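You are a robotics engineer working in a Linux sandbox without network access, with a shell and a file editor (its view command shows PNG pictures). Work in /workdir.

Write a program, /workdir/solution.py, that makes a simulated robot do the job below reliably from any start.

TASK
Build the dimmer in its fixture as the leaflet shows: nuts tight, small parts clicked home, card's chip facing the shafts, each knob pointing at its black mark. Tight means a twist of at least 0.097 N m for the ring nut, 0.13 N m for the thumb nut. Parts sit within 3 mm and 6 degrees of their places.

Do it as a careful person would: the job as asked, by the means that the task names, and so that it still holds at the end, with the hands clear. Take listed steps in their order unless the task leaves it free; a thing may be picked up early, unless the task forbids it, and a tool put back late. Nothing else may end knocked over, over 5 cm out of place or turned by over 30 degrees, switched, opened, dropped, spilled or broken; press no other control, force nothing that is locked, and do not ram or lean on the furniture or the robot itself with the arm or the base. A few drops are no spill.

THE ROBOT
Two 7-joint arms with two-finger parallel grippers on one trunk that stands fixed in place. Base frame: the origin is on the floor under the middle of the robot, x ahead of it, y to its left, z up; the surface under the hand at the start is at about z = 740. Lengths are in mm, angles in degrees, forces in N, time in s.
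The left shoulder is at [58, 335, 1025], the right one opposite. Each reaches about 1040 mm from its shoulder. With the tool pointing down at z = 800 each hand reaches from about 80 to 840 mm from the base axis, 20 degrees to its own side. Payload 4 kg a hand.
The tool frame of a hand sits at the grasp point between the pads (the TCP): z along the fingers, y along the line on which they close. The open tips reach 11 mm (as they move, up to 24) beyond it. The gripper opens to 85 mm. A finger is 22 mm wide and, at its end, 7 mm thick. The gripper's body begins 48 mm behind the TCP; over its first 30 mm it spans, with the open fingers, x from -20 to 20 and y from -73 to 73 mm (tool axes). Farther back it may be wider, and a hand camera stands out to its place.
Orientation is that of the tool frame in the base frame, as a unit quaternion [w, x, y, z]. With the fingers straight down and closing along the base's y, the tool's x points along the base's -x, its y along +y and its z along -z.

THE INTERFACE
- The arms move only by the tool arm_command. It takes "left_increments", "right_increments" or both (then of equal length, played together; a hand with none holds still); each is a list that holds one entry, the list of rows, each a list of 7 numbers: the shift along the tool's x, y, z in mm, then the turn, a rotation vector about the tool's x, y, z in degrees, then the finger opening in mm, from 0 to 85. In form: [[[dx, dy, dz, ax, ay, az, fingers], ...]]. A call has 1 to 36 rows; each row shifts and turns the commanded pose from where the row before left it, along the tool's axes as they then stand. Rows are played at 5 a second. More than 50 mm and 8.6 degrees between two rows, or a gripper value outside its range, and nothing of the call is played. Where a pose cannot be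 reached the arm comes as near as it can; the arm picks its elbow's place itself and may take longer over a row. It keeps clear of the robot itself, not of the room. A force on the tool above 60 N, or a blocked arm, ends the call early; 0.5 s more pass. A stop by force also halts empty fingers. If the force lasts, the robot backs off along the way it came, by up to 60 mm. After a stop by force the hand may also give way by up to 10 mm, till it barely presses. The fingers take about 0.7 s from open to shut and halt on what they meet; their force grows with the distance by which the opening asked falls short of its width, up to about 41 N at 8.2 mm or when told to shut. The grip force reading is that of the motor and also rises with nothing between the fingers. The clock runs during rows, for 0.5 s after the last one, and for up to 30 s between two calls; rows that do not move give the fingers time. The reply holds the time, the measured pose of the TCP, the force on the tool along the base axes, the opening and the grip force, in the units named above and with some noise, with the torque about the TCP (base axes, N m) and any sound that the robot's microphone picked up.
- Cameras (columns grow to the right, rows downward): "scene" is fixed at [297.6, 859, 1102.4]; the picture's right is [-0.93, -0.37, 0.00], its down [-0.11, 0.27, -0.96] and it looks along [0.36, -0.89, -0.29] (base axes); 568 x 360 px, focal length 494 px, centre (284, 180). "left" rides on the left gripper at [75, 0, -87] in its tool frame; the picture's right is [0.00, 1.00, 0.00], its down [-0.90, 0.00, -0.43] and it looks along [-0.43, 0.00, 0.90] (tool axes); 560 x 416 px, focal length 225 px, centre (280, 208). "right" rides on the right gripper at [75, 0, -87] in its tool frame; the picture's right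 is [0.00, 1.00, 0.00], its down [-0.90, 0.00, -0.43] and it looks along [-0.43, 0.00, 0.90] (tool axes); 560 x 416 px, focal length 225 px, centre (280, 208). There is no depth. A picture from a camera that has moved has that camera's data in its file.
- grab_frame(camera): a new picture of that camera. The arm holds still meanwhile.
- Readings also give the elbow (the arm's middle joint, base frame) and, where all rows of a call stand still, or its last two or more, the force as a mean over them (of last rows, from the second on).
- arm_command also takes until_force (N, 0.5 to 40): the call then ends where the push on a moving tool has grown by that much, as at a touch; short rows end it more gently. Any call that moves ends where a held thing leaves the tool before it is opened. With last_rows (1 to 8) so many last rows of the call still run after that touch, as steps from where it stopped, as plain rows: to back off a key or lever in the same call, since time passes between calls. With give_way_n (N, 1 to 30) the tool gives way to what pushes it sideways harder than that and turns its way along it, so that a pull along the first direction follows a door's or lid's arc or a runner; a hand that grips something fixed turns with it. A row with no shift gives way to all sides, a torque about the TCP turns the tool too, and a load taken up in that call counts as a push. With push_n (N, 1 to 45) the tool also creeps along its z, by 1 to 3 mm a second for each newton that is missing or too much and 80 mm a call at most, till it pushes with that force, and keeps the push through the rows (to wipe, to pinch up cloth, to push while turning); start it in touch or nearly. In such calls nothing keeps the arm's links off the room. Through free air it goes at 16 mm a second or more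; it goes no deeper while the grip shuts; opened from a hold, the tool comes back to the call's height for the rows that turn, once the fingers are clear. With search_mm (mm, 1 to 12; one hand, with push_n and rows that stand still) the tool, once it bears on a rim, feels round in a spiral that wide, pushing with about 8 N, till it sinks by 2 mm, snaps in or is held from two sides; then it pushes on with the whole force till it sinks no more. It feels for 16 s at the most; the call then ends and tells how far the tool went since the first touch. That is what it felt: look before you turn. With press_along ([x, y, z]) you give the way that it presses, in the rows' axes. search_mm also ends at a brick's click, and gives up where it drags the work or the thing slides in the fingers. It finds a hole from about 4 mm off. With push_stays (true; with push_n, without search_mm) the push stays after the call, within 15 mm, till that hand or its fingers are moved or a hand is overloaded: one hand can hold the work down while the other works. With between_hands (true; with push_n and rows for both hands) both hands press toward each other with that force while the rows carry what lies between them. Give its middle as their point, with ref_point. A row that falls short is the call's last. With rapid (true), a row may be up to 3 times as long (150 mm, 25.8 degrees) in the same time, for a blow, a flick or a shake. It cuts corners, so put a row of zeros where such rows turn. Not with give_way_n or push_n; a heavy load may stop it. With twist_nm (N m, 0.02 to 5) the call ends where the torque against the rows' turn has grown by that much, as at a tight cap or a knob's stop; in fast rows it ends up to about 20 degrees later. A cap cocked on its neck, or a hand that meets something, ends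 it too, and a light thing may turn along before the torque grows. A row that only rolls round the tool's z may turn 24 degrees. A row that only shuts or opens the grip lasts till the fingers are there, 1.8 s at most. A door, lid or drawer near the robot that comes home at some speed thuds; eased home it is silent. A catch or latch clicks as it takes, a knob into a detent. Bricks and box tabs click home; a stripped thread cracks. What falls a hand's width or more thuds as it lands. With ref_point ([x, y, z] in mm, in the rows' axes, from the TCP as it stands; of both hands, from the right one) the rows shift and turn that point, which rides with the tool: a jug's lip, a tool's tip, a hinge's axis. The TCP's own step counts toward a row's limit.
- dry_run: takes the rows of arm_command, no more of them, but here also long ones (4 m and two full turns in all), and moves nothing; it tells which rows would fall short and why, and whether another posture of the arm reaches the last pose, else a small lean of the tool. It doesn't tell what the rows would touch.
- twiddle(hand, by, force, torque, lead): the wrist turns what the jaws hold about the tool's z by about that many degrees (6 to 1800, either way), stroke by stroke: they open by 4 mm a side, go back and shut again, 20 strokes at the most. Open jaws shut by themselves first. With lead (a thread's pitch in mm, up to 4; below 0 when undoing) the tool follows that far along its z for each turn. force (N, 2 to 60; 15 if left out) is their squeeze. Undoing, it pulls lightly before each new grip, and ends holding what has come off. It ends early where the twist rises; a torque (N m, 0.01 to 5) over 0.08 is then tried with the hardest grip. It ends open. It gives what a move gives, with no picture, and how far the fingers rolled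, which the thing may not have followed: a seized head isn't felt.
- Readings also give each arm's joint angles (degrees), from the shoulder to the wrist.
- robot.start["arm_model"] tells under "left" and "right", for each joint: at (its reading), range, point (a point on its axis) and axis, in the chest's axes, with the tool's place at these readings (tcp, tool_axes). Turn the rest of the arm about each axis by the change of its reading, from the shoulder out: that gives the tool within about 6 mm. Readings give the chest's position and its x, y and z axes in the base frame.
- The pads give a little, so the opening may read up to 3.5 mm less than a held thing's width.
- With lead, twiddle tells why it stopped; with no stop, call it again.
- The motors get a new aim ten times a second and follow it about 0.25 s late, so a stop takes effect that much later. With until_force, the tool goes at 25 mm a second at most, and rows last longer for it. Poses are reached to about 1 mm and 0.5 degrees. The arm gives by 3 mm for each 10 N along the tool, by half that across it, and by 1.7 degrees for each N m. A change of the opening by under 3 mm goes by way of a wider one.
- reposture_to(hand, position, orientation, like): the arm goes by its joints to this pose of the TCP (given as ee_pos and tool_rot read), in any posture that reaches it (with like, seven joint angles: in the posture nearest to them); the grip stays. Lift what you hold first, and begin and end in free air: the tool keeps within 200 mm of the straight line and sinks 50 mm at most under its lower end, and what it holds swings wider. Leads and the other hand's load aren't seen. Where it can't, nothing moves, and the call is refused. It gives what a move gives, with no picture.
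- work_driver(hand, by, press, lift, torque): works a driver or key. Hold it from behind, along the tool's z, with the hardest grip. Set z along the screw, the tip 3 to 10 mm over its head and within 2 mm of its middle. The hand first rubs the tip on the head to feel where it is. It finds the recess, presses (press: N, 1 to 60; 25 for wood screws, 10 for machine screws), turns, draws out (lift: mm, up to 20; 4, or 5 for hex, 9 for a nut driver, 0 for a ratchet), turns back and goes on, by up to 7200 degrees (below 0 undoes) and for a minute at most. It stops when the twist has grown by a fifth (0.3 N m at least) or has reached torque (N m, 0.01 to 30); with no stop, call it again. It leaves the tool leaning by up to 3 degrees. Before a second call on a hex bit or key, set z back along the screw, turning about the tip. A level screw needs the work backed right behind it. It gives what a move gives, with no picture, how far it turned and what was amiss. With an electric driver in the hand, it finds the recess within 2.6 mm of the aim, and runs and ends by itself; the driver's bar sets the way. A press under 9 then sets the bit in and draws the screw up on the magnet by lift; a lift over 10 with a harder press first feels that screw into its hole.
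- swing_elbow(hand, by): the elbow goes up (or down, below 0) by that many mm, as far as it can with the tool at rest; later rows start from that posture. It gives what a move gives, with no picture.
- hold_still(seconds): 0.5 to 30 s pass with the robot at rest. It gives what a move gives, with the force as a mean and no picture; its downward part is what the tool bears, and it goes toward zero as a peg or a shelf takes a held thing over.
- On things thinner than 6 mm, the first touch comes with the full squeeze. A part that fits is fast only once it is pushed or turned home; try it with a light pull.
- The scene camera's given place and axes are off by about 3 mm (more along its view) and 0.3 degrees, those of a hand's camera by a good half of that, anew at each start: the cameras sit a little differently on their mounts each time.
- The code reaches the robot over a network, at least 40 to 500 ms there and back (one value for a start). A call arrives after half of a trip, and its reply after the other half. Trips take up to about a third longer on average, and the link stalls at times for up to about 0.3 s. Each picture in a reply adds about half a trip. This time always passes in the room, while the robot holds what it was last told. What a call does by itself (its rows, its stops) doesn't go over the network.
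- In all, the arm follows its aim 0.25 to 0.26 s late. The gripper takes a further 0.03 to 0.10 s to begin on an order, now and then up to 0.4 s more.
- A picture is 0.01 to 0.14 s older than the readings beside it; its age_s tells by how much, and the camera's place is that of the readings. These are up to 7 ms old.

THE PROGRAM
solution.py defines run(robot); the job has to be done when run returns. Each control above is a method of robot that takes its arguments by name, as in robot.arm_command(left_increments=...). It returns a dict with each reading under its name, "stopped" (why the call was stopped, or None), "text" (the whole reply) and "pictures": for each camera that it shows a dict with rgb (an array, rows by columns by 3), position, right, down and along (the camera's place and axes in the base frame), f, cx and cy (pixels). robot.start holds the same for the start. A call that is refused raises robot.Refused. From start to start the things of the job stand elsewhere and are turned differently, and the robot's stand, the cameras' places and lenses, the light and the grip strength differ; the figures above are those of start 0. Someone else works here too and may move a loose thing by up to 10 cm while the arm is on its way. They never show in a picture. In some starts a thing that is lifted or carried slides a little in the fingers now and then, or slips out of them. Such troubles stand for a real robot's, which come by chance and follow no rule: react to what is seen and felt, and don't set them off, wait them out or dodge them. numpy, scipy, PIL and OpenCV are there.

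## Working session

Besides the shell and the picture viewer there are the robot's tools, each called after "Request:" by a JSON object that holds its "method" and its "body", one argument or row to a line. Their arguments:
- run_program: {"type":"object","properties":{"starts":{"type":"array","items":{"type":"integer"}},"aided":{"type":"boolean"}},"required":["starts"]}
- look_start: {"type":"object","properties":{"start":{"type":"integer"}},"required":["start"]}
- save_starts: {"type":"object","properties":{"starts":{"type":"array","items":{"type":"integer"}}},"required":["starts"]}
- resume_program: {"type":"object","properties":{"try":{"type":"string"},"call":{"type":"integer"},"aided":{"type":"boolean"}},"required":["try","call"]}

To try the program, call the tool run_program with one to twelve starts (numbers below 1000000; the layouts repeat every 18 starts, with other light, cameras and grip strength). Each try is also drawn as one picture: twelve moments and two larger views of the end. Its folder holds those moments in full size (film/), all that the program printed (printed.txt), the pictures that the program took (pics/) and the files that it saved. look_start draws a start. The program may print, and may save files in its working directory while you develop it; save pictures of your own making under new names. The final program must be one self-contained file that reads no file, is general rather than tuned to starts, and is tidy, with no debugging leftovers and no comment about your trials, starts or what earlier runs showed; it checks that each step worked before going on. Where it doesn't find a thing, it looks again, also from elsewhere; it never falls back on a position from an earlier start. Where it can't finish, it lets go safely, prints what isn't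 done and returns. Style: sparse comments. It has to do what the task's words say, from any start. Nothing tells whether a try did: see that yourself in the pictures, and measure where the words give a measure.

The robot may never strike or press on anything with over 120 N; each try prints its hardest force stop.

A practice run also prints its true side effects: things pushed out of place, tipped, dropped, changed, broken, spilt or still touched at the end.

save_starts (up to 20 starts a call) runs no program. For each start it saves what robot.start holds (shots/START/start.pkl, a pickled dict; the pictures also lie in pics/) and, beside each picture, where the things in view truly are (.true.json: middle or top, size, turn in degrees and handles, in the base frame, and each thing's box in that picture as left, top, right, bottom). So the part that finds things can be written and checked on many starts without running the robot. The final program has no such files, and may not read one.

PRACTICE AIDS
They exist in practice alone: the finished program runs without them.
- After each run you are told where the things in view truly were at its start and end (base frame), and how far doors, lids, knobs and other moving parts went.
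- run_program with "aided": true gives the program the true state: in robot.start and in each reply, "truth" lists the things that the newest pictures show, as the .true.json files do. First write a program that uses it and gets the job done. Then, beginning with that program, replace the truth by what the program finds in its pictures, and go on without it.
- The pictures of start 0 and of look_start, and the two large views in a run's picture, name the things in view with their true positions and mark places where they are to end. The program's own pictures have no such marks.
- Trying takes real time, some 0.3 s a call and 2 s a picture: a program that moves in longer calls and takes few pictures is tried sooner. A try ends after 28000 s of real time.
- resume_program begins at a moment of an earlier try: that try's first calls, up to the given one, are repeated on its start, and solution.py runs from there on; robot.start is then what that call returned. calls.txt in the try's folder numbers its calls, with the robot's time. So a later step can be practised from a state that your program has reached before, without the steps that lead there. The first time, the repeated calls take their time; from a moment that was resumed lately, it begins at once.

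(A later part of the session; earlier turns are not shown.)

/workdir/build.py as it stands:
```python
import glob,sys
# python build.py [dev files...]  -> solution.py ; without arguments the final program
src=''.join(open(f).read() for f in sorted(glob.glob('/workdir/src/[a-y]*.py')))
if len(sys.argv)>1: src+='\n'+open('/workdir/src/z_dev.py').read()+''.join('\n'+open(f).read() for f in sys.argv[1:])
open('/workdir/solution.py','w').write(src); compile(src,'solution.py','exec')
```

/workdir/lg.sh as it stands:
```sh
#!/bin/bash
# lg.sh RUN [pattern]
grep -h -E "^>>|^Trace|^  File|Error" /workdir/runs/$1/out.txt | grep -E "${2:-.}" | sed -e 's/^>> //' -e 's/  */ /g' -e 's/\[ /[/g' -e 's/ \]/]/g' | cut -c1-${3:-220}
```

Request:
{"method": "run_program", "body": {
  "starts": [0,1,2,3,4,5,6,7,8,9,11,12],
  "aided": true
}}

```text
start 0: the program ran to its end; ended at 951 s after 333 calls; force stops 0; side effects: none; picture: runs/025_start0/film.png
truly, at the start (base frame, mm): dimmer board middle [781.0, 231.0, 764.0], turned 49.0 degrees; dimmer cover middle [766.0, -4.0, 755.0], turned 91.0 degrees; blue relay middle [829.0, -111.0, 749.0], turned 87.0 degrees; red driver card middle [664.0, -235.0, 753.0], turned -90.0 degrees; ceramic fuse middle [664.0, -325.0, 755.0], turned -90.0 degrees; ring nut middle [669.0, 379.0, 744.0], turned -116.0 degrees; red knob middle [565.0, 186.0, 749.0], turned -22.0 degrees; red lamp lens middle [605.0, -415.0, 749.0], turned -179.0 degrees; ring nut middle [525.0, 273.0, 744.0], turned -61.0 degrees; yellow knob middle [848.0, 357.0, 749.0], turned 140.0 degrees; yellow lamp lens middle [535.0, 22.0, 749.0], turned -60.0 degrees; ring nut middle [510.0, 131.0, 744.0], turned -62.0 degrees; green knob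 middle [666.0, 192.0, 749.0], turned 24.0 degrees; green lamp lens middle [631.0, 128.0, 755.0], turned 157.0 degrees; ring nut middle [509.0, 62.0, 744.0], turned -36.0 degrees; blue knob middle [610.0, 200.0, 749.0], turned 20.0 degrees
truly, at the end (base frame, mm): dimmer board middle [641.0, -10.0, 784.0], turned -90.0 degrees; dimmer cover middle [766.0, -4.0, 755.0], turned 91.0 degrees; blue relay middle [654.0, 30.0, 771.0], turned 90.0 degrees; red driver card middle [653.0, -10.0, 771.0], turned -90.0 degrees; ring nut middle [669.0, 379.0, 744.0], turned -116.0 degrees; red knob middle [565.0, 186.0, 749.0], turned -22.0 degrees; red lamp lens middle [605.0, -415.0, 749.0], turned -179.0 degrees; ring nut middle [525.0, 273.0, 744.0], turned -61.0 degrees; yellow knob middle [848.0, 357.0, 749.0], turned 140.0 degrees; yellow lamp lens middle [535.0, 22.0, 749.0], turned -60.0 degrees; ring nut middle [510.0, 131.0, 744.0], turned -62.0 degrees; green knob middle [666.0, 192.0, 749.0], turned 24.0 degrees; green lamp lens middle [631.0, 128.0, 755.0], turned 157.0 degrees; ring nut middle [509.0, 62.0, 744.0], turned -36.0 degrees; blue knob middle [610.0, 200.0, 749.0], turned 20.0 degrees; blue lamp lens middle [487.0, -304.0, 749.0], turned 173.0 degrees

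start 1: the program ran to its end; ended at 941 s after 319 calls; force stops 0; side effects: none; picture: runs/025_start1/film.png
truly, at the start (base frame, mm): dimmer board middle [786.0, 139.0, 764.0], turned 6.0 degrees; dimmer cover middle [784.0, -100.0, 755.0], turned 54.0 degrees; blue relay middle [801.0, -315.0, 749.0], turned -5.0 degrees; red driver card middle [664.0, -235.0, 753.0], turned -90.0 degrees; ceramic fuse middle [665.0, -325.0, 755.0], turned -90.0 degrees; ring nut middle [634.0, 344.0, 744.0], turned 133.0 degrees; red knob middle [747.0, 209.0, 749.0], turned -99.0 degrees; red lamp lens middle [531.0, -22.0, 749.0], turned 157.0 degrees; ring nut middle [486.0, 202.0, 744.0], turned -97.0 degrees; yellow knob middle [604.0, 303.0, 749.0], turned -22.0 degrees; yellow lamp lens middle [519.0, 40.0, 749.0], turned -8.0 degrees; ring nut middle [627.0, 239.0, 744.0], turned -142.0 degrees; green knob middle [676.0, 218.0, 749.0], turned 32.0 degrees; green lamp lens middle [488.0, 59.0, 749.0], turned 145.0 degrees; ring nut middle [597.0, 194.0, 744.0], turned -171.0 degrees; blue knob middle [671.0, 290.0, 749.0], turned -105.0 degrees
truly, at the end (base frame, mm): dimmer board middle [640.0, -9.0, 784.0], turned -90.0 degrees; dimmer cover middle [784.0, -100.0, 755.0], turned 55.0 degrees; blue relay middle [654.0, 31.0, 771.0], turned 90.0 degrees; red driver card middle [652.0, -9.0, 771.0], turned -90.0 degrees; ring nut middle [634.0, 344.0, 744.0], turned 133.0 degrees; red knob middle [747.0, 209.0, 749.0], turned -99.0 degrees; yellow knob middle [604.0, 303.0, 749.0], turned -22.0 degrees; ring nut middle [627.0, 239.0, 744.0], turned -142.0 degrees; green knob middle [676.0, 218.0, 749.0], turned 32.0 degrees; ring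 nut middle [597.0, 194.0, 744.0], turned -171.0 degrees; blue knob middle [671.0, 290.0, 749.0], turned -105.0 degrees; blue lamp lens middle [512.0, -218.0, 749.0], turned 86.0 degrees; lead box middle [565.0, -525.0, 760.0], turned -2.0 degrees; blue lid middle [655.0, 535.0, 757.0], turned -90.0 degrees; potentiometer box middle [555.0, -620.0, 765.0], turned 3.0 degrees; nut box middle [715.0, -530.0, 756.0], turned 4.0 degrees

start 2: the program ran to its end; ended at 549 s after 211 calls; force stops 0; side effects: none; picture: runs/025_start2/film.png
truly, at the start (base frame, mm): dimmer board middle [721.0, 240.0, 764.0], turned -69.0 degrees; dimmer cover middle [770.0, -68.0, 755.0], turned -72.0 degrees; blue relay middle [469.0, 78.0, 749.0], turned 60.0 degrees; red driver card middle [664.0, -285.0, 753.0], turned -90.0 degrees; ceramic fuse middle [664.0, -375.0, 755.0], turned -90.0 degrees; ring nut middle [556.0, 279.0, 744.0], turned -37.0 degrees; red knob middle [521.0, 168.0, 749.0], turned 63.0 degrees; red lamp lens middle [879.0, -299.0, 749.0], turned 102.0 degrees; ring nut middle [584.0, 119.0, 744.0], turned -164.0 degrees; yellow knob middle [614.0, 311.0, 749.0], turned 148.0 degrees; yellow lamp lens middle [775.0, -315.0, 749.0], turned -156.0 degrees; ring nut middle [550.0, 113.0, 744.0], turned -87.0 degrees; green knob middle [726.0, 87.0, 749.0], turned 167.0 degrees; green lamp lens middle [520.0, -142.0, 749.0], turned -105.0 degrees; ring nut middle [507.0, 103.0, 744.0], turned -82.0 degrees; blue knob middle [575.0, 199.0, 749.0], turned -164.0 degrees
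truly, at the end (base frame, mm): dimmer board middle [640.0, -59.0, 784.0], turned -90.0 degrees; dimmer cover middle [770.0, -68.0, 755.0], turned -72.0 degrees; blue relay middle [654.0, -19.0, 771.0], turned 90.0 degrees; red driver card middle [652.0, -59.0, 771.0], turned -90.0 degrees; ring nut middle [556.0, 279.0, 744.0], turned -37.0 degrees; red knob middle [521.0, 168.0, 749.0], turned 63.0 degrees; ring nut middle [584.0, 119.0, 744.0], turned -164.0 degrees; yellow knob middle [614.0, 311.0, 749.0], turned 148.0 degrees; ring nut middle [550.0, 113.0, 744.0], turned -87.0 degrees; green knob middle [726.0, 87.0, 749.0], turned 167.0 degrees; green lamp lens middle [520.0, -142.0, 749.0], turned -105.0 degrees; ring nut middle [507.0, 103.0, 744.0], turned -82.0 degrees; blue knob middle [575.0, 199.0, 749.0], turned -164.0 degrees; thumb nut middle [507.0, 277.0, 746.0], turned 127.0 degrees; thumb nut middle [527.0, 49.0, 746.0], turned 85.0 degrees; lead box middle [565.0, -575.0, 760.0], turned -2.0 degrees

start 3: the program ran to its end; ended at 1350 s after 447 calls; force stops 0; side effects: none; picture: runs/025_start3/film.png
truly, at the start (base frame, mm): dimmer board middle [879.0, 247.0, 764.0], turned -35.0 degrees; dimmer cover middle [898.0, -93.0, 755.0], turned -73.0 degrees; blue relay middle [647.0, -53.0, 749.0], turned 161.0 degrees; red driver card middle [764.0, -235.0, 753.0], turned -90.0 degrees; ceramic fuse middle [764.0, -325.0, 755.0], turned -90.0 degrees; ring nut middle [726.0, 282.0, 744.0], turned 6.0 degrees; red knob middle [671.0, 180.0, 749.0], turned 99.0 degrees; red lamp lens middle [598.0, -399.0, 749.0], turned 0.0 degrees; ring nut middle [710.0, 344.0, 744.0], turned -112.0 degrees; yellow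 knob middle [784.0, 346.0, 749.0], turned -24.0 degrees; yellow lamp lens middle [578.0, -343.0, 749.0], turned -117.0 degrees; ring nut middle [682.0, 231.0, 744.0], turned -88.0 degrees; green knob middle [666.0, 4.0, 749.0], turned 134.0 degrees; green lamp lens middle [634.0, 76.0, 749.0], turned 168.0 degrees; ring nut middle [584.0, 109.0, 744.0], turned -89.0 degrees; blue knob middle [643.0, 268.0, 749.0], turned -96.0 degrees
truly, at the end (base frame, mm): dimmer board middle [741.0, -10.0, 784.0], turned -90.0 degrees; dimmer cover middle [899.0, -95.0, 755.0], turned -73.0 degrees; blue relay middle [754.0, 30.0, 771.0], turned 90.0 degrees; red driver card middle [753.0, -10.0, 771.0], turned -90.0 degrees; ring nut middle [726.0, 282.0, 744.0], turned 6.0 degrees; red knob middle [671.0, 180.0, 749.0], turned 99.0 degrees; red lamp lens middle [598.0, -399.0, 749.0], turned 0.0 degrees; ring nut middle [710.0, 344.0, 744.0], turned -112.0 degrees; yellow knob middle [784.0, 346.0, 749.0], turned -24.0 degrees; yellow lamp lens middle [578.0, -343.0, 749.0], turned -117.0 degrees; ring nut middle [682.0, 231.0, 744.0], turned -88.0 degrees; green knob middle [666.0, 4.0, 749.0], turned 134.0 degrees; ring nut middle [584.0, 109.0, 744.0], turned -89.0 degrees; blue knob middle [643.0, 268.0, 749.0], turned -96.0 degrees; blue lamp lens middle [658.0, -360.0, 749.0], turned 103.0 degrees; thumb nut middle [628.0, 227.0, 746.0], turned 112.0 degrees

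start 4: the program ran to its end; ended at 516 s after 198 calls; force stops 0; side effects: none; picture: runs/025_start4/film.png
truly, at the start (base frame, mm): dimmer board middle [850.0, 329.0, 764.0], turned -124.0 degrees; dimmer cover middle [803.0, -161.0, 755.0], turned -80.0 degrees; blue relay middle [583.0, -134.0, 749.0], turned 86.0 degrees; red driver card middle [714.0, -235.0, 753.0], turned -90.0 degrees; ceramic fuse middle [714.0, -325.0, 755.0], turned -90.0 degrees; ring nut middle [562.0, 273.0, 744.0], turned 34.0 degrees; red knob middle [812.0, 159.0, 749.0], turned -128.0 degrees; red lamp lens middle [621.0, -190.0, 749.0], turned -50.0 degrees; ring nut middle [557.0, 222.0, 744.0], turned 101.0 degrees; yellow knob middle [690.0, 338.0, 749.0], turned -156.0 degrees; yellow lamp lens middle [605.0, 24.0, 749.0], turned 74.0 degrees; ring nut middle [529.0, 114.0, 744.0], turned 22.0 degrees; green knob middle [736.0, 185.0, 749.0], turned 19.0 degrees; green lamp lens middle [582.0, -50.0, 749.0], turned -16.0 degrees; ring nut middle [689.0, 222.0, 744.0], turned -75.0 degrees; blue knob middle [714.0, 265.0, 749.0], turned -108.0 degrees
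truly, at the end (base frame, mm): dimmer board middle [691.0, -10.0, 784.0], turned -90.0 degrees; dimmer cover middle [803.0, -161.0, 755.0], turned -80.0 degrees; blue relay middle [704.0, 30.0, 771.0], turned 91.0 degrees; red driver card middle [703.0, -10.0, 771.0], turned -90.0 degrees; ring nut middle [562.0, 273.0, 744.0], turned 34.0 degrees; red knob middle [812.0, 159.0, 749.0], turned -128.0 degrees; red lamp lens middle [621.0, -190.0, 749.0], turned -50.0 degrees; ring nut middle [557.0, 222.0, 744.0], turned 101.0 degrees; yellow knob middle [690.0, 338.0, 749.0], turned -156.0 degrees; yellow lamp lens middle [605.0, 24.0, 749.0], turned 74.0 degrees; ring nut middle [529.0, 114.0, 744.0], turned 22.0 degrees; green lamp lens middle [582.0, -50.0, 749.0], turned -16.0 degrees; blue knob middle [714.0, 265.0, 749.0], turned -108.0 degrees; blue lamp lens middle [560.0, -210.0, 749.0], turned -13.0 degrees; thumb nut middle [599.0, 161.0, 746.0], turned -103.0 degrees; thumb nut middle [616.0, 306.0, 746.0], turned 154.0 degrees

start 5: the program ran to its end; ended at 1459 s after 456 calls; force stops 0; side effects: none; picture: runs/025_start5/film.png
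truly, at the start (base frame, mm): dimmer board middle [832.0, 239.0, 764.0], turned 86.0 degrees; dimmer cover middle [825.0, 18.0, 755.0], turned -122.0 degrees; blue relay middle [560.0, -76.0, 749.0], turned 85.0 degrees; red driver card middle [714.0, -235.0, 753.0], turned -90.0 degrees; ceramic fuse middle [715.0, -325.0, 755.0], turned -90.0 degrees; ring nut middle [569.0, 338.0, 744.0], turned -82.0 degrees; red knob middle [724.0, 232.0, 749.0], turned -160.0 degrees; red lamp lens middle [611.0, -47.0, 749.0], turned 84.0 degrees; ring nut middle [635.0, 336.0, 744.0], turned 156.0 degrees; yellow knob middle [687.0, 335.0, 749.0], turned -168.0 degrees; yellow lamp lens middle [874.0, -147.0, 749.0], turned -44.0 degrees; ring nut middle [521.0, 109.0, 744.0], turned -157.0 degrees; green knob middle [587.0, 94.0, 749.0], turned 135.0 degrees; green lamp lens middle [626.0, 74.0, 749.0], turned -8.0 degrees; ring nut middle [588.0, 42.0, 744.0], turned 46.0 degrees; blue knob middle [627.0, 182.0, 749.0], turned -86.0 degrees
truly, at the end (base frame, mm): dimmer board middle [689.0, -10.0, 784.0], turned -90.0 degrees; dimmer cover middle [825.0, 18.0, 755.0], turned -122.0 degrees; blue relay middle [703.0, 30.0, 771.0], turned 90.0 degrees; red driver card middle [701.0, -10.0, 771.0], turned -90.0 degrees; ceramic fuse middle [704.0, -129.0, 756.0], turned -89.0 degrees; red knob middle [724.0, 232.0, 749.0], turned -160.0 degrees; ring nut middle [635.0, 336.0, 744.0], turned 156.0 degrees; yellow knob middle [687.0, 335.0, 749.0], turned -168.0 degrees; yellow lamp lens middle [874.0, -147.0, 749.0], turned -44.0 degrees; green knob middle [587.0, 94.0, 749.0], turned 135.0 degrees; blue knob middle [627.0, 182.0, 749.0], turned -86.0 degrees;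 blue lamp lens middle [738.0, -436.0, 749.0], turned -88.0 degrees; thumb nut middle [559.0, 258.0, 746.0], turned -57.0 degrees; thumb nut middle [570.0, 156.0, 746.0], turned -100.0 degrees; lead box middle [615.0, -525.0, 760.0], turned -2.0 degrees; blue lid middle [705.0, 535.0, 757.0], turned -90.0 degrees

start 6: the program ran to its end; ended at 733 s after 234 calls; force stops 0; side effects: none; picture: runs/025_start6/film.png
truly, at the start (base frame, mm): dimmer board middle [839.0, 82.0, 764.0], turned -57.0 degrees; dimmer cover middle [816.0, -150.0, 755.0], turned 83.0 degrees; blue relay middle [612.0, -238.0, 749.0], turned 59.0 degrees; red driver card middle [714.0, -285.0, 753.0], turned -90.0 degrees; ring nut middle [537.0, 151.0, 744.0], turned -79.0 degrees; red knob middle [616.0, 182.0, 749.0], turned -56.0 degrees; red lamp lens middle [575.0, -80.0, 749.0], turned 165.0 degrees; ring nut middle [725.0, 250.0, 744.0], turned -123.0 degrees; yellow knob middle [761.0, 303.0, 749.0], turned 142.0 degrees; ring nut middle [732.0, 211.0, 744.0], turned -115.0 degrees; green knob middle [691.0, 143.0, 749.0], turned -154.0 degrees; green lamp lens middle [571.0, -285.0, 749.0], turned 45.0 degrees; ring nut middle [586.0, 14.0, 744.0], turned 160.0 degrees; blue knob middle [739.0, 133.0, 749.0], turned 1.0 degrees; blue lamp lens middle [610.0, -316.0, 749.0], turned -144.0 degrees; thumb nut middle [556.0, 274.0, 746.0], turned 14.0 degrees
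truly, at the end (base frame, mm): dimmer board middle [690.0, -61.0, 784.0], turned -90.0 degrees; dimmer cover middle [816.0, -150.0, 755.0], turned 83.0 degrees; blue relay middle [703.0, -21.0, 771.0], turned -90.0 degrees; red driver card middle [702.0, -61.0, 771.0], turned -90.0 degrees; red lamp lens middle [575.0, -80.0, 749.0], turned 165.0 degrees; ring nut middle [725.0, 250.0, 744.0], turned -123.0 degrees; yellow knob middle [761.0, 303.0, 749.0], turned 142.0 degrees; green lamp lens middle [571.0, -285.0, 749.0], turned 45.0 degrees; ring nut middle [586.0, 14.0, 744.0], turned 160.0 degrees; blue lamp lens middle [610.0, -316.0, 749.0], turned -144.0 degrees; thumb nut middle [556.0, 274.0, 746.0], turned 14.0 degrees; lead box middle [615.0, -575.0, 760.0], turned -2.0 degrees; blue lid middle [705.0, 485.0, 757.0], turned -90.0 degrees; potentiometer box middle [605.0, -670.0, 765.0], turned 3.0 degrees; nut box middle [765.0, -580.0, 756.0], turned 4.0 degrees; knob box middle [760.0, -670.0, 762.0], turned -5.0 degrees

start 7: the program ran to its end; ended at 737 s after 273 calls; force stops 0; side effects: none; picture: runs/025_start7/film.png
truly, at the start (base frame, mm): dimmer board middle [811.0, 154.0, 764.0], turned -46.0 degrees; dimmer cover middle [772.0, -162.0, 755.0], turned -89.0 degrees; blue relay middle [553.0, -69.0, 749.0], turned 37.0 degrees; red driver card middle [664.0, -185.0, 753.0], turned -90.0 degrees; ceramic fuse middle [664.0, -275.0, 755.0], turned -90.0 degrees; ring nut middle [608.0, 364.0, 744.0], turned 42.0 degrees; red knob middle [676.0, 282.0, 749.0], turned -54.0 degrees; red lamp lens middle [530.0, -252.0, 749.0], turned -13.0 degrees; ring nut middle [474.0, 223.0, 744.0], turned -116.0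 degrees; yellow knob middle [751.0, 361.0, 749.0], turned 32.0 degrees; ring nut middle [592.0, 300.0, 744.0], turned -56.0 degrees; green knob middle [675.0, 219.0, 749.0], turned -70.0 degrees; green lamp lens middle [492.0, -186.0, 749.0], turned -179.0 degrees; ring nut middle [575.0, 228.0, 744.0], turned 119.0 degrees; blue knob middle [779.0, 290.0, 749.0], turned -128.0 degrees; blue lamp lens middle [556.0, -202.0, 749.0], turned -134.0 degrees
truly, at the end (base frame, mm): dimmer board middle [640.0, 41.0, 784.0], turned -90.0 degrees; dimmer cover middle [772.0, -162.0, 755.0], turned -89.0 degrees; blue relay middle [654.0, 80.0, 771.0], turned 90.0 degrees; red driver card middle [652.0, 41.0, 771.0], turned -90.0 degrees; ring nut middle [608.0, 364.0, 744.0], turned 42.0 degrees; red knob middle [676.0, 282.0, 749.0], turned -54.0 degrees; red lamp lens middle [530.0, -252.0, 749.0], turned -13.0 degrees; ring nut middle [474.0, 223.0, 744.0], turned -116.0 degrees; yellow knob middle [751.0, 361.0, 749.0], turned 32.0 degrees; ring nut middle [592.0, 300.0, 744.0], turned -56.0 degrees; green knob middle [675.0, 219.0, 749.0], turned -70.0 degrees; green lamp lens middle [492.0, -186.0, 749.0], turned -179.0 degrees; ring nut middle [575.0, 228.0, 744.0], turned 119.0 degrees; blue knob middle [779.0, 290.0, 749.0], turned -128.0 degrees; blue lamp lens middle [556.0, -202.0, 749.0], turned -134.0 degrees; thumb nut middle [496.0, 319.0, 746.0], turned -53.0 degrees

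start 8: the program ran to its end; ended at 2825 s after 822 calls; force stops 0; side effects: none; picture: runs/025_start8/film.png
truly, at the start (base frame, mm): dimmer board middle [822.0, 297.0, 764.0], turned -100.0 degrees; dimmer cover middle [797.0, 49.0, 755.0], turned -86.0 degrees; blue relay middle [488.0, 36.0, 749.0], turned 67.0 degrees; red driver card middle [664.0, -185.0, 753.0], turned -90.0 degrees; ceramic fuse middle [664.0, -275.0, 755.0], turned -90.0 degrees; ring nut middle [505.0, 317.0, 744.0], turned -129.0 degrees; red knob middle [723.0, 274.0, 749.0], turned 113.0 degrees; red lamp lens middle [545.0, -107.0, 749.0], turned -14.0 degrees; ring nut middle [653.0, 254.0, 744.0], turned -101.0 degrees; yellow knob middle [677.0, 384.0, 749.0], turned -26.0 degrees; yellow lamp lens middle [563.0, 2.0, 749.0], turned 30.0 degrees; ring nut middle [580.0, 255.0, 744.0], turned -78.0 degrees; green knob middle [724.0, 155.0, 749.0], turned -167.0 degrees; green lamp lens middle [498.0, -61.0, 749.0], turned 91.0 degrees; ring nut middle [492.0, 124.0, 744.0], turned -142.0 degrees; blue knob middle [743.0, 363.0, 749.0], turned -131.0 degrees
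truly, at the end (base frame, mm): dimmer board middle [484.0, 53.0, 764.0], turned 140.0 degrees; dimmer cover middle [797.0, 49.0, 755.0], turned -86.0 degrees; blue relay middle [472.0, -151.0, 749.0], turned -84.0 degrees; red driver card middle [666.0, -183.0, 752.0], turned -90.0 degrees; ceramic fuse middle [652.0, 1.0, 757.0], turned -90.0 degrees; ring nut middle [505.0, 317.0, 744.0], turned -129.0 degrees; red knob middle [723.0, 274.0, 749.0], turned 113.0 degrees; red lamp lens middle [545.0, -107.0, 749.0], turned -14.0 degrees; yellow knob middle [677.0, 384.0, 749.0], turned -26.0 degrees; yellow lamp lens middle [548.0, -49.0, 746.0], turned -5.0 degrees; ring nut middle [580.0, 255.0, 744.0], turned -78.0 degrees; green knob middle [724.0, 155.0, 749.0], turned -167.0 degrees; green lamp lens middle [498.0, -61.0, 749.0], turned 91.0 degrees; ring nut middle [492.0, 125.0, 744.0], turned -144.0 degrees; blue knob middle [743.0, 363.0, 749.0], turned -131.0 degrees; blue lamp lens middle [565.0, -45.0, 746.0], turned -121.0 degrees

start 9: the program ran to its end; ended at 1031 s after 311 calls; force stops 0; side effects: none; picture: runs/025_start9/film.png
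truly, at the start (base frame, mm): dimmer board middle [784.0, 286.0, 764.0], turned 37.0 degrees; dimmer cover middle [756.0, 56.0, 755.0], turned -72.0 degrees; blue relay middle [427.0, -27.0, 749.0], turned 80.0 degrees; red driver card middle [614.0, -235.0, 753.0], turned -90.0 degrees; ceramic fuse middle [614.0, -325.0, 755.0], turned -90.0 degrees; ring nut middle [482.0, 321.0, 744.0], turned 43.0 degrees; red knob middle [622.0, 185.0, 749.0], turned 19.0 degrees; red lamp lens middle [575.0, -322.0, 753.0], turned 65.0 degrees; ring nut middle [538.0, 208.0, 744.0], turned -118.0 degrees; yellow knob middle [664.0, 329.0, 749.0], turned -83.0 degrees; yellow lamp lens middle [673.0, -159.0, 749.0], turned 107.0 degrees; ring nut middle [556.0, 302.0, 744.0], turned -167.0 degrees; green knob middle [560.0, 162.0, 749.0], turned -154.0 degrees; green lamp lens middle [460.0, 6.0, 749.0], turned -56.0 degrees; ring nut middle [512.0, 145.0, 744.0], turned -34.0 degrees; blue knob middle [498.0, 252.0, 749.0], turned -107.0 degrees
truly, at the end (base frame, mm): dimmer board middle [590.0, -10.0, 785.0], turned -90.0 degrees; dimmer cover middle [590.0, -11.0, 769.0], turned -90.0 degrees; blue relay middle [427.0, -27.0, 749.0], turned 80.0 degrees; red knob middle [580.0, 50.0, 804.0], turned -91.0 degrees; red lamp lens middle [608.0, 49.0, 787.0], turned 90.0 degrees; yellow knob middle [664.0, 329.0, 749.0], turned -83.0 degrees; yellow lamp lens middle [608.0, 9.0, 787.0], turned 31.0 degrees; ring nut middle [556.0, 302.0, 744.0], turned -167.0 degrees; green knob middle [560.0, 162.0, 749.0], turned -154.0 degrees; green lamp lens middle [460.0, 6.0, 749.0], turned -56.0 degrees; thumb nut middle [428.0, 302.0, 746.0], turned 13.0 degrees; thumb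 nut middle [590.0, -110.0, 790.0], turned 135.0 degrees; lead box middle [515.0, -525.0, 760.0], turned -2.0 degrees; blue lid middle [605.0, 535.0, 757.0], turned -90.0 degrees; potentiometer box middle [505.0, -620.0, 765.0], turned 3.0 degrees; nut box middle [665.0, -530.0, 756.0], turned 4.0 degrees

start 11: the program ran to its end; ended at 943 s after 272 calls; force stops 0; side effects: none; picture: runs/025_start11/film.png
truly, at the start (base frame, mm): dimmer board middle [829.0, 248.0, 764.0], turned -81.0 degrees; dimmer cover middle [836.0, 18.0, 755.0], turned -99.0 degrees; blue relay middle [843.0, -165.0, 749.0], turned -30.0 degrees; red driver card middle [714.0, -185.0, 753.0], turned -90.0 degrees; ceramic fuse middle [714.0, -275.0, 755.0], turned -90.0 degrees; ring nut middle [632.0, 396.0, 744.0], turned 105.0 degrees; red knob middle [657.0, 236.0, 749.0], turned -36.0 degrees; red lamp lens middle [896.0, -202.0, 749.0], turned 64.0 degrees; ring nut middle [543.0, 272.0, 744.0], turned 62.0 degrees; yellow knob middle [742.0, 293.0, 749.0], turned -49.0 degrees; yellow lamp lens middle [543.0, -78.0, 749.0], turned -89.0 degrees; ring nut middle [573.0, 201.0, 744.0], turned 20.0 degrees; green knob middle [753.0, 242.0, 749.0], turned 51.0 degrees; green lamp lens middle [570.0, 169.0, 749.0], turned 86.0 degrees; ring nut middle [560.0, 135.0, 744.0], turned -121.0 degrees; blue knob middle [625.0, 282.0, 749.0], turned 105.0 degrees
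truly, at the end (base frame, mm): dimmer board middle [690.0, 40.0, 785.0], turned -90.0 degrees; dimmer cover middle [691.0, 40.0, 769.0], turned -90.0 degrees; blue relay middle [843.0, -165.0, 749.0], turned -30.0 degrees; red driver card middle [714.0, -185.0, 753.0], turned -90.0 degrees; ceramic fuse middle [714.0, -275.0, 755.0], turned -90.0 degrees; ring nut middle [632.0, 396.0, 744.0], turned 105.0 degrees; red knob middle [657.0, 236.0, 749.0], turned -36.0 degrees; red lamp lens middle [709.0, 100.0, 787.0], turned 57.0 degrees; ring nut middle [543.0, 272.0, 744.0], turned 62.0 degrees; yellow knob middle [680.0, 60.0, 804.0], turned -94.0 degrees; yellow lamp lens middle [709.0, 60.0, 787.0], turned -95.0 degrees; ring nut middle [573.0, 201.0, 744.0], turned 20.0 degrees; green knob middle [753.0, 242.0, 749.0], turned 51.0 degrees; green lamp lens middle [570.0, 169.0, 749.0], turned 86.0 degrees; ring nut middle [680.0, 60.0, 789.0], turned -147.0 degrees; blue knob middle [625.0, 282.0, 749.0], turned 105.0 degrees

start 12: the program ran to its end; ended at 2213 s after 677 calls; force stops 0; side effects: none; picture: runs/025_start12/film.png
truly, at the start (base frame, mm): dimmer board middle [742.0, 259.0, 764.0], turned -90.0 degrees; dimmer cover middle [725.0, -58.0, 755.0], turned -105.0 degrees; blue relay middle [466.0, -266.0, 749.0], turned -36.0 degrees; red driver card middle [614.0, -185.0, 753.0], turned -90.0 degrees; ceramic fuse middle [614.0, -275.0, 755.0], turned -90.0 degrees; ring nut middle [594.0, 382.0, 744.0], turned -144.0 degrees; red knob middle [656.0, 254.0, 749.0], turned 162.0 degrees; red lamp lens middle [519.0, -282.0, 749.0], turned 134.0 degrees; ring nut middle [597.0, 274.0, 744.0], turned -61.0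 degrees; yellow knob middle [731.0, 398.0, 749.0], turned 144.0 degrees; yellow lamp lens middle [673.0, -232.0, 749.0], turned -4.0 degrees; ring nut middle [568.0, 325.0, 744.0], turned -76.0 degrees; green knob middle [751.0, 117.0, 749.0], turned -156.0 degrees; green lamp lens middle [516.0, 121.0, 749.0], turned 127.0 degrees; ring nut middle [445.0, 123.0, 744.0], turned 101.0 degrees; blue knob middle [641.0, 338.0, 749.0], turned -132.0 degrees
truly, at the end (base frame, mm): dimmer board middle [590.0, 40.0, 785.0], turned -90.0 degrees; dimmer cover middle [591.0, 41.0, 769.0], turned -90.0 degrees; blue relay middle [466.0, -266.0, 749.0], turned -36.0 degrees; red driver card middle [614.0, -185.0, 753.0], turned -90.0 degrees; ceramic fuse middle [614.0, -275.0, 755.0], turned -90.0 degrees; ring nut middle [594.0, 382.0, 744.0], turned -144.0 degrees; red knob middle [656.0, 254.0, 749.0], turned 162.0 degrees; red lamp lens middle [609.0, 101.0, 787.0], turned -8.0 degrees; ring nut middle [597.0, 274.0, 744.0], turned -61.0 degrees; yellow knob middle [731.0, 398.0, 749.0], turned 144.0 degrees; ring nut middle [568.0, 325.0, 744.0], turned -76.0 degrees; green knob middle [751.0, 117.0, 749.0], turned -156.0 degrees; blue knob middle [581.0, -22.0, 814.0], turned -100.0 degrees; thumb nut middle [590.0, -60.0, 790.0], turned 126.0 degrees; thumb nut middle [460.0, 269.0, 746.0], turned -143.0 degrees; lead box middle [515.0, -475.0, 760.0], turned -2.0 degrees
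```

```bash
cd /workdir && python build.py; for k in 0 1 2 3 4 5 6 7 8 9 11 12; do echo "--- $k"; ./lg.sh 025_start$k "SLIP|!!|CRASH|AT SEAT|Error" 130 | uniq; done
```

```text
--- 0
SLIP relay ramp [54. -99. 119.] 0.0
!! relay the relay slipped in the fingers or out of them
AT SEAT relay False TRUE d=[176.8 -140.8 -22.2] yaw=177 tilt=0
SLIP card ramp [19. -161. 104.] 0.0
!! card the card slipped in the fingers or out of them
AT SEAT card False TRUE d=[12.8 -224.8 -18.2] yaw=0 tilt=0
SLIP fuse ramp [16. -106. 105.] 0.0
!! fuse the fuse slipped in the fingers or out of them
AT SEAT fuse False TRUE d=[11.8 -274.2 -14.2] yaw=0 tilt=9
--- 1
SLIP relay over [18. -26. 120.] 0.2
!! relay the relay slipped in the fingers or out of them
AT SEAT relay False TRUE d=[148.8 -345.3 -22.4] yaw=85 tilt=0
!! relay the fingers closed to 0.1 mm on the relay
SLIP card ramp [22. -161. 105.] 0.0
!! card the card slipped in the fingers or out of them
AT SEAT card False TRUE d=[12.9 -225.3 -18.4] yaw=0 tilt=0
SLIP fuse ramp [15. -103. 104.] 0.1
!! fuse the fuse slipped in the fingers or out of them
AT SEAT fuse False TRUE d=[13. -274.7 -14.4] yaw=0 tilt=9
--- 2
SLIP relay ramp [-59. 78. 116.] 0.0
!! relay the relay slipped in the fingers or out of them
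AT SEAT relay False TRUE d=[-185.4 97.8 -23.] yaw=150 tilt=0
SLIP card hover [13. 1. 74.] 0.0
!! card the card slipped in the fingers or out of them
AT SEAT card True TRUE d=[-1.4 0.8 0.] yaw=0 tilt=0
SLIP fuse ramp [17. -107. 108.] 0.0
!! fuse the fuse slipped in the fingers or out of them
AT SEAT fuse False TRUE d=[9.6 -274.6 -14.9] yaw=0 tilt=9
--- 3
SLIP relay over [14. 40. 116.] 0.0
!! relay the relay slipped in the fingers or out of them
AT SEAT relay False TRUE d=[104.3 -6.2 -22.7] yaw=18 tilt=180
SLIP card hover [12. -4. 75.] 0.0
!! card the card slipped in the fingers or out of them
AT SEAT card False TRUE d=[-5.7 -1.2 -1.7] yaw=3 tilt=77
SLIP fuse over [12. -73. 105.] 0.2
!! fuse the fuse slipped in the fingers or out of them
AT SEAT fuse False TRUE d=[11.2 -274.6 -14.7] yaw=-0 tilt=9
!! fuse no fuse was found
!! SKIPPED fuse [([749.0, -127.0, 757.0], 30)]
--- 4
SLIP relay hover [13. 40. 81.] 0.3
!! relay the relay slipped in the fingers or out of them
AT SEAT relay True TRUE d=[0. -0.7 7.8] yaw=-179 tilt=1
SLIP card ramp [21. -161. 104.] 0.1
!! card the card slipped in the fingers or out of them
AT SEAT card False TRUE d=[11.2 -225.7 -18.2] yaw=0 tilt=0
!! card the fingers closed to 0.0 mm on the card
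SLIP fuse hover [13. -41. 72.] 0.0
!! fuse the fuse slipped in the fingers or out of them
AT SEAT fuse True TRUE d=[-0.7 -1.1 3.8] yaw=0 tilt=8
--- 5
SLIP relay hover [12. 39. 79.] 0.2
!! relay the relay slipped in the fingers or out of them
AT SEAT relay False TRUE d=[-0. 2.3 4.] yaw=179 tilt=9
!! relay the fingers did not get round the relay
SLIP card ramp [20. -160. 105.] 0.0
!! card the card slipped in the fingers or out of them
AT SEAT card False TRUE d=[13. -224.7 -18.] yaw=-0 tilt=0
SLIP fuse over [12. -73. 106.] 0.0
!! fuse the fuse slipped in the fingers or out of them
AT SEAT fuse False TRUE d=[12.9 -274.1 -14.] yaw=-0 tilt=9
!! fuse no fuse was found
!! SKIPPED fuse [([704.0, -129.0, 756.0], 16)]
--- 6
SLIP relay ramp [-65. -146. 104.] 0.2
!! relay the relay slipped in the fingers or out of them
AT SEAT relay False TRUE d=[-90.8 -216.6 -22.3] yaw=149 tilt=0
SLIP card over [14. -49. 117.] 0.2
!! card the card slipped in the fingers or out of them
AT SEAT card False TRUE d=[12.2 -223.6 -18.3] yaw=0 tilt=0
SLIP fuse hover [13. -42. 71.] 0.0
!! fuse the fuse slipped in the fingers or out of them
AT SEAT fuse True TRUE d=[-0.8 -1. 3.7] yaw=0 tilt=18
--- 7
SLIP relay hover [13. 41. 79.] 0.1
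!! relay the relay slipped in the fingers or out of them
AT SEAT relay False TRUE d=[-0.8 -0.7 7.] yaw=176 tilt=5
SLIP card ramp [21. -161. 104.] 0.1
!! card the card slipped in the fingers or out of them
AT SEAT card False TRUE d=[11.6 -225.7 -18.9] yaw=0 tilt=0
SLIP fuse ramp [16. -105. 104.] 0.1
!! fuse the fuse slipped in the fingers or out of them
AT SEAT fuse False TRUE d=[10.9 -275.1 -14.9] yaw=0 tilt=9
--- 8
SLIP relay over [13. 39. 117.] 0.0
!! relay the relay slipped in the fingers or out of them
AT SEAT relay False TRUE d=[-23.2 0.1 -2.6] yaw=-171 tilt=90
!! relay the relay did not go into its place
!! relay the fingers closed to 0.1 mm on the relay
!! SKIPPED relay [([557.0, -159.0, 749.0], 0)]
SLIP card over [16. -82. 117.] 0.0
!! card the card slipped in the fingers or out of them
AT SEAT card False TRUE d=[12. -225.9 -18.5] yaw=0 tilt=0
!! card the fingers did not get round the card
!! card the card did not go into its place
!! SKIPPED card [([653.0, 40.0, 787.0], 1)]
SLIP fuse ramp [17. -104. 106.] 0.0
!! fuse the fuse slipped in the fingers or out of them
AT SEAT fuse False TRUE d=[11.2 -275.3 -14.4] yaw=0 tilt=9
!! fuse the fuse did not click home
!! fuse the fuse is not in its place
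!! fuse no fuse was found
!! SKIPPED fuse [([652.0, 1.0, 757.0], 171)]
--- 9
SLIP right thumb nut hover [-0. -100. 105.] 0.2
!! right thumb nut the thumb nut slipped in the fingers or out of them
AT SEAT right thumb nut True 
SLIP ring nut of the red channel hover [-10. 60. 108.] 0.2
!! ring nut of the red channel the ring nut slipped in the fingers or out of them
AT SEAT ring nut of the red channel True TRUE d=[-0.9 -0.7 5.8] yaw=0 tilt=0
SLIP red lens hover [19. 59. 92.] 0.0
!! red lens the red lens slipped in the fingers or out of them
AT SEAT red lens True TRUE d=[-1.1 0.2 1.4] yaw=0 tilt=0
SLIP yellow lens hover [19. 20. 94.] 0.0
!! yellow lens the yellow lens slipped in the fingers or out of them
AT SEAT yellow lens False TRUE d=[87. 3.2 -40.5] yaw=0 tilt=90
SLIP red knob hover [-10. 61. 117.] 0.0
!! red knob the red knob slipped in the fingers or out of them
AT SEAT red knob True TRUE d=[-1.8 -0.7 1.3] yaw=-1 tilt=0
--- 11
SLIP left thumb nut hover [0. 101. 97.] 0.1
!! left thumb nut the thumb nut slipped in the fingers or out of them
AT SEAT left thumb nut True 
SLIP ring nut of the yellow channel hover [-9. 19. 111.] 0.0
!! ring nut of the yellow channel the ring nut slipped in the fingers or out of them
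AT SEAT ring nut of the yellow channel True TRUE d=[-0.2 0.3 5.7] yaw=0 tilt=0
SLIP red lens hover [15. 59. 93.] 0.2
!! red lens the red lens slipped in the fingers or out of them
AT SEAT red lens True TRUE d=[0.5 -0.3 1.3] yaw=0 tilt=0
SLIP yellow lens hover [19. 21. 86.] 0.3
!! yellow lens the yellow lens slipped in the fingers or out of them
AT SEAT yellow lens True TRUE d=[0.3 -0.3 1.3] yaw=0 tilt=0
SLIP yellow knob hover [-9. 19. 110.] 0.1
!! yellow knob the yellow knob slipped in the fingers or out of them
AT SEAT yellow knob True TRUE d=[0.9 0.2 1.2] yaw=-4 tilt=0
--- 12
SLIP right thumb nut hover [-1. -100. 98.] 0.0
!! right thumb nut the thumb nut slipped in the fingers or out of them
AT SEAT right thumb nut True TRUE d=[0.2 -0.5 5.8] yaw=0 tilt=0
SLIP ring nut of the blue channel hover [-10. -61. 114.] 0.0
!! ring nut of the blue channel the ring nut slipped in the fingers or out of them
AT SEAT ring nut of the blue channel True TRUE d=[-0.7 -0.1 6.2] yaw=0 tilt=0
SLIP red lens hover [19. 60. 89.] 0.1
!! red lens the red lens slipped in the fingers or out of them
AT SEAT red lens False TRUE d=[-3.3 -1. 2.6] yaw=0 tilt=30
!! red lens the fingers closed to 0.3 mm on the red lens
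!! red lens the fingers closed to 0.0 mm on the red lens
SLIP blue lens hover [18. -61. 89.] 0.2
!! blue lens the blue lens slipped in the fingers or out of them
AT SEAT blue lens True TRUE d=[0.1 -1. 1.9] yaw=0 tilt=0
SLIP blue knob hover [-10. -61. 113.] 0.1
!! blue knob the blue knob slipped in the fingers or out of them
AT SEAT blue knob False TRUE d=[0.5 -2.1 10.7] yaw=-10 tilt=21
!! blue knob no blue knob was found
!! SKIPPED blue knob [([581.0, -22.0, 814.0], 21)]
```

```bash
cd /workdir && ls && wc -l src/*.py solution.py && cp -r src src_v24 && cat raw.sh lg.sh && ls runs | tail -30
```

```text
build.py
c75.pkl
d1.py
dev.py
e1.py
e2.py
e3.py
e4.py
e5.py
e60.py
e61.py
e62.py
e63.py
e64.py
e65.py
e66.py
e70.py
e71.py
e72.py
e73.py
e74.py
e75.py
e76.py
ed.py
g1.pkl
g1.py
g2.py
geo.py
lg.sh
lib.py
lint.py
lost.py
m18.py
m19.py
m20.py
m21.py
m22.py
m23.py
m24.py
m25.py
mont.py
old_collect.py
out.txt
p1.py
p2.py
p3.py
p4.py
pics
pm.py
quick.py
raw.sh
rp.py
runs
shots
skip.py
sl.py
solution.py
src
src_v16
src_v19
src_v20
src_v21
src_v22
src_v23
st.sh
start0
survey.py
t1.py
t10.py
t11.py
t12.py
t13.py
t14.py
t15.py
t16.py
t17.py
t2.py
t20.py
t21.py
t22.py
t23.py
t24.py
t25.py
t26.py
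t27.py
t28.py
t3.py
t30.py
t31.py
t32.py
t33.py
t34.py
t35.py
t36.py
t37.py
t38.py
t39.py
t4.py
t40.py
t41.py
t42.py
t43.py
t44.py
t45.py
t46.py
t47.py
t48.py
t49.py
t5.py
t50.py
t51.py
t52.py
t53.py
t54.py
t55.py
t6.py
t60.py
t61.py
t62.py
t63.py
t64.py
t65.py
t66.py
t7.py
t70.py
t71.py
t72.py
t73.py
t74.py
t75.py
t76.py
t77.py
t78.py
t8.py
t9.py
truth.py
tw.py
v
   274 src/a_core.py
   188 src/b_shapes.py
   234 src/c_vision.py
   277 src/d_plan.py
   340 src/e_find.py
   757 src/f_job.py
    31 src/z_dev.py
  2070 solution.py
  4171 total
#!/bin/bash
# raw.sh RUN FROM TO [width]
sed -n "/$2/,/$3/p" /workdir/runs/$1/out.txt | sed -e 's/press_along=\[[^]]*\]//' -e 's/  */ /g' -e 's/, / /g' -e 's/\[ /[/g' -e 's/it sank and bears again or is held from two sides/sank/' -e 's/tool went since the first touch://' -e 's/until_force/uf/' -e 's/ gra camera=[a-z]*//' | grep -v "^>> survey" | cut -c1-${4:-170}
#!/bin/bash
# lg.sh RUN [pattern]
grep -h -E "^>>|^Trace|^  File|Error" /workdir/runs/$1/out.txt | grep -E "${2:-.}" | sed -e 's/^>> //' -e 's/  */ /g' -e 's/\[ /[/g' -e 's/ \]/]/g' | cut -c1-${3:-220}
023_start4
023_start5
023_start6
023_start7
023_start8
023_start9
024_start0
024_start1
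024_start11
024_start12
024_start2
024_start3
024_start4
024_start5
024_start6
024_start7
024_start8
024_start9
025_start0
025_start1
025_start11
025_start12
025_start2
025_start3
025_start4
025_start5
025_start6
025_start7
025_start8
025_start9
```

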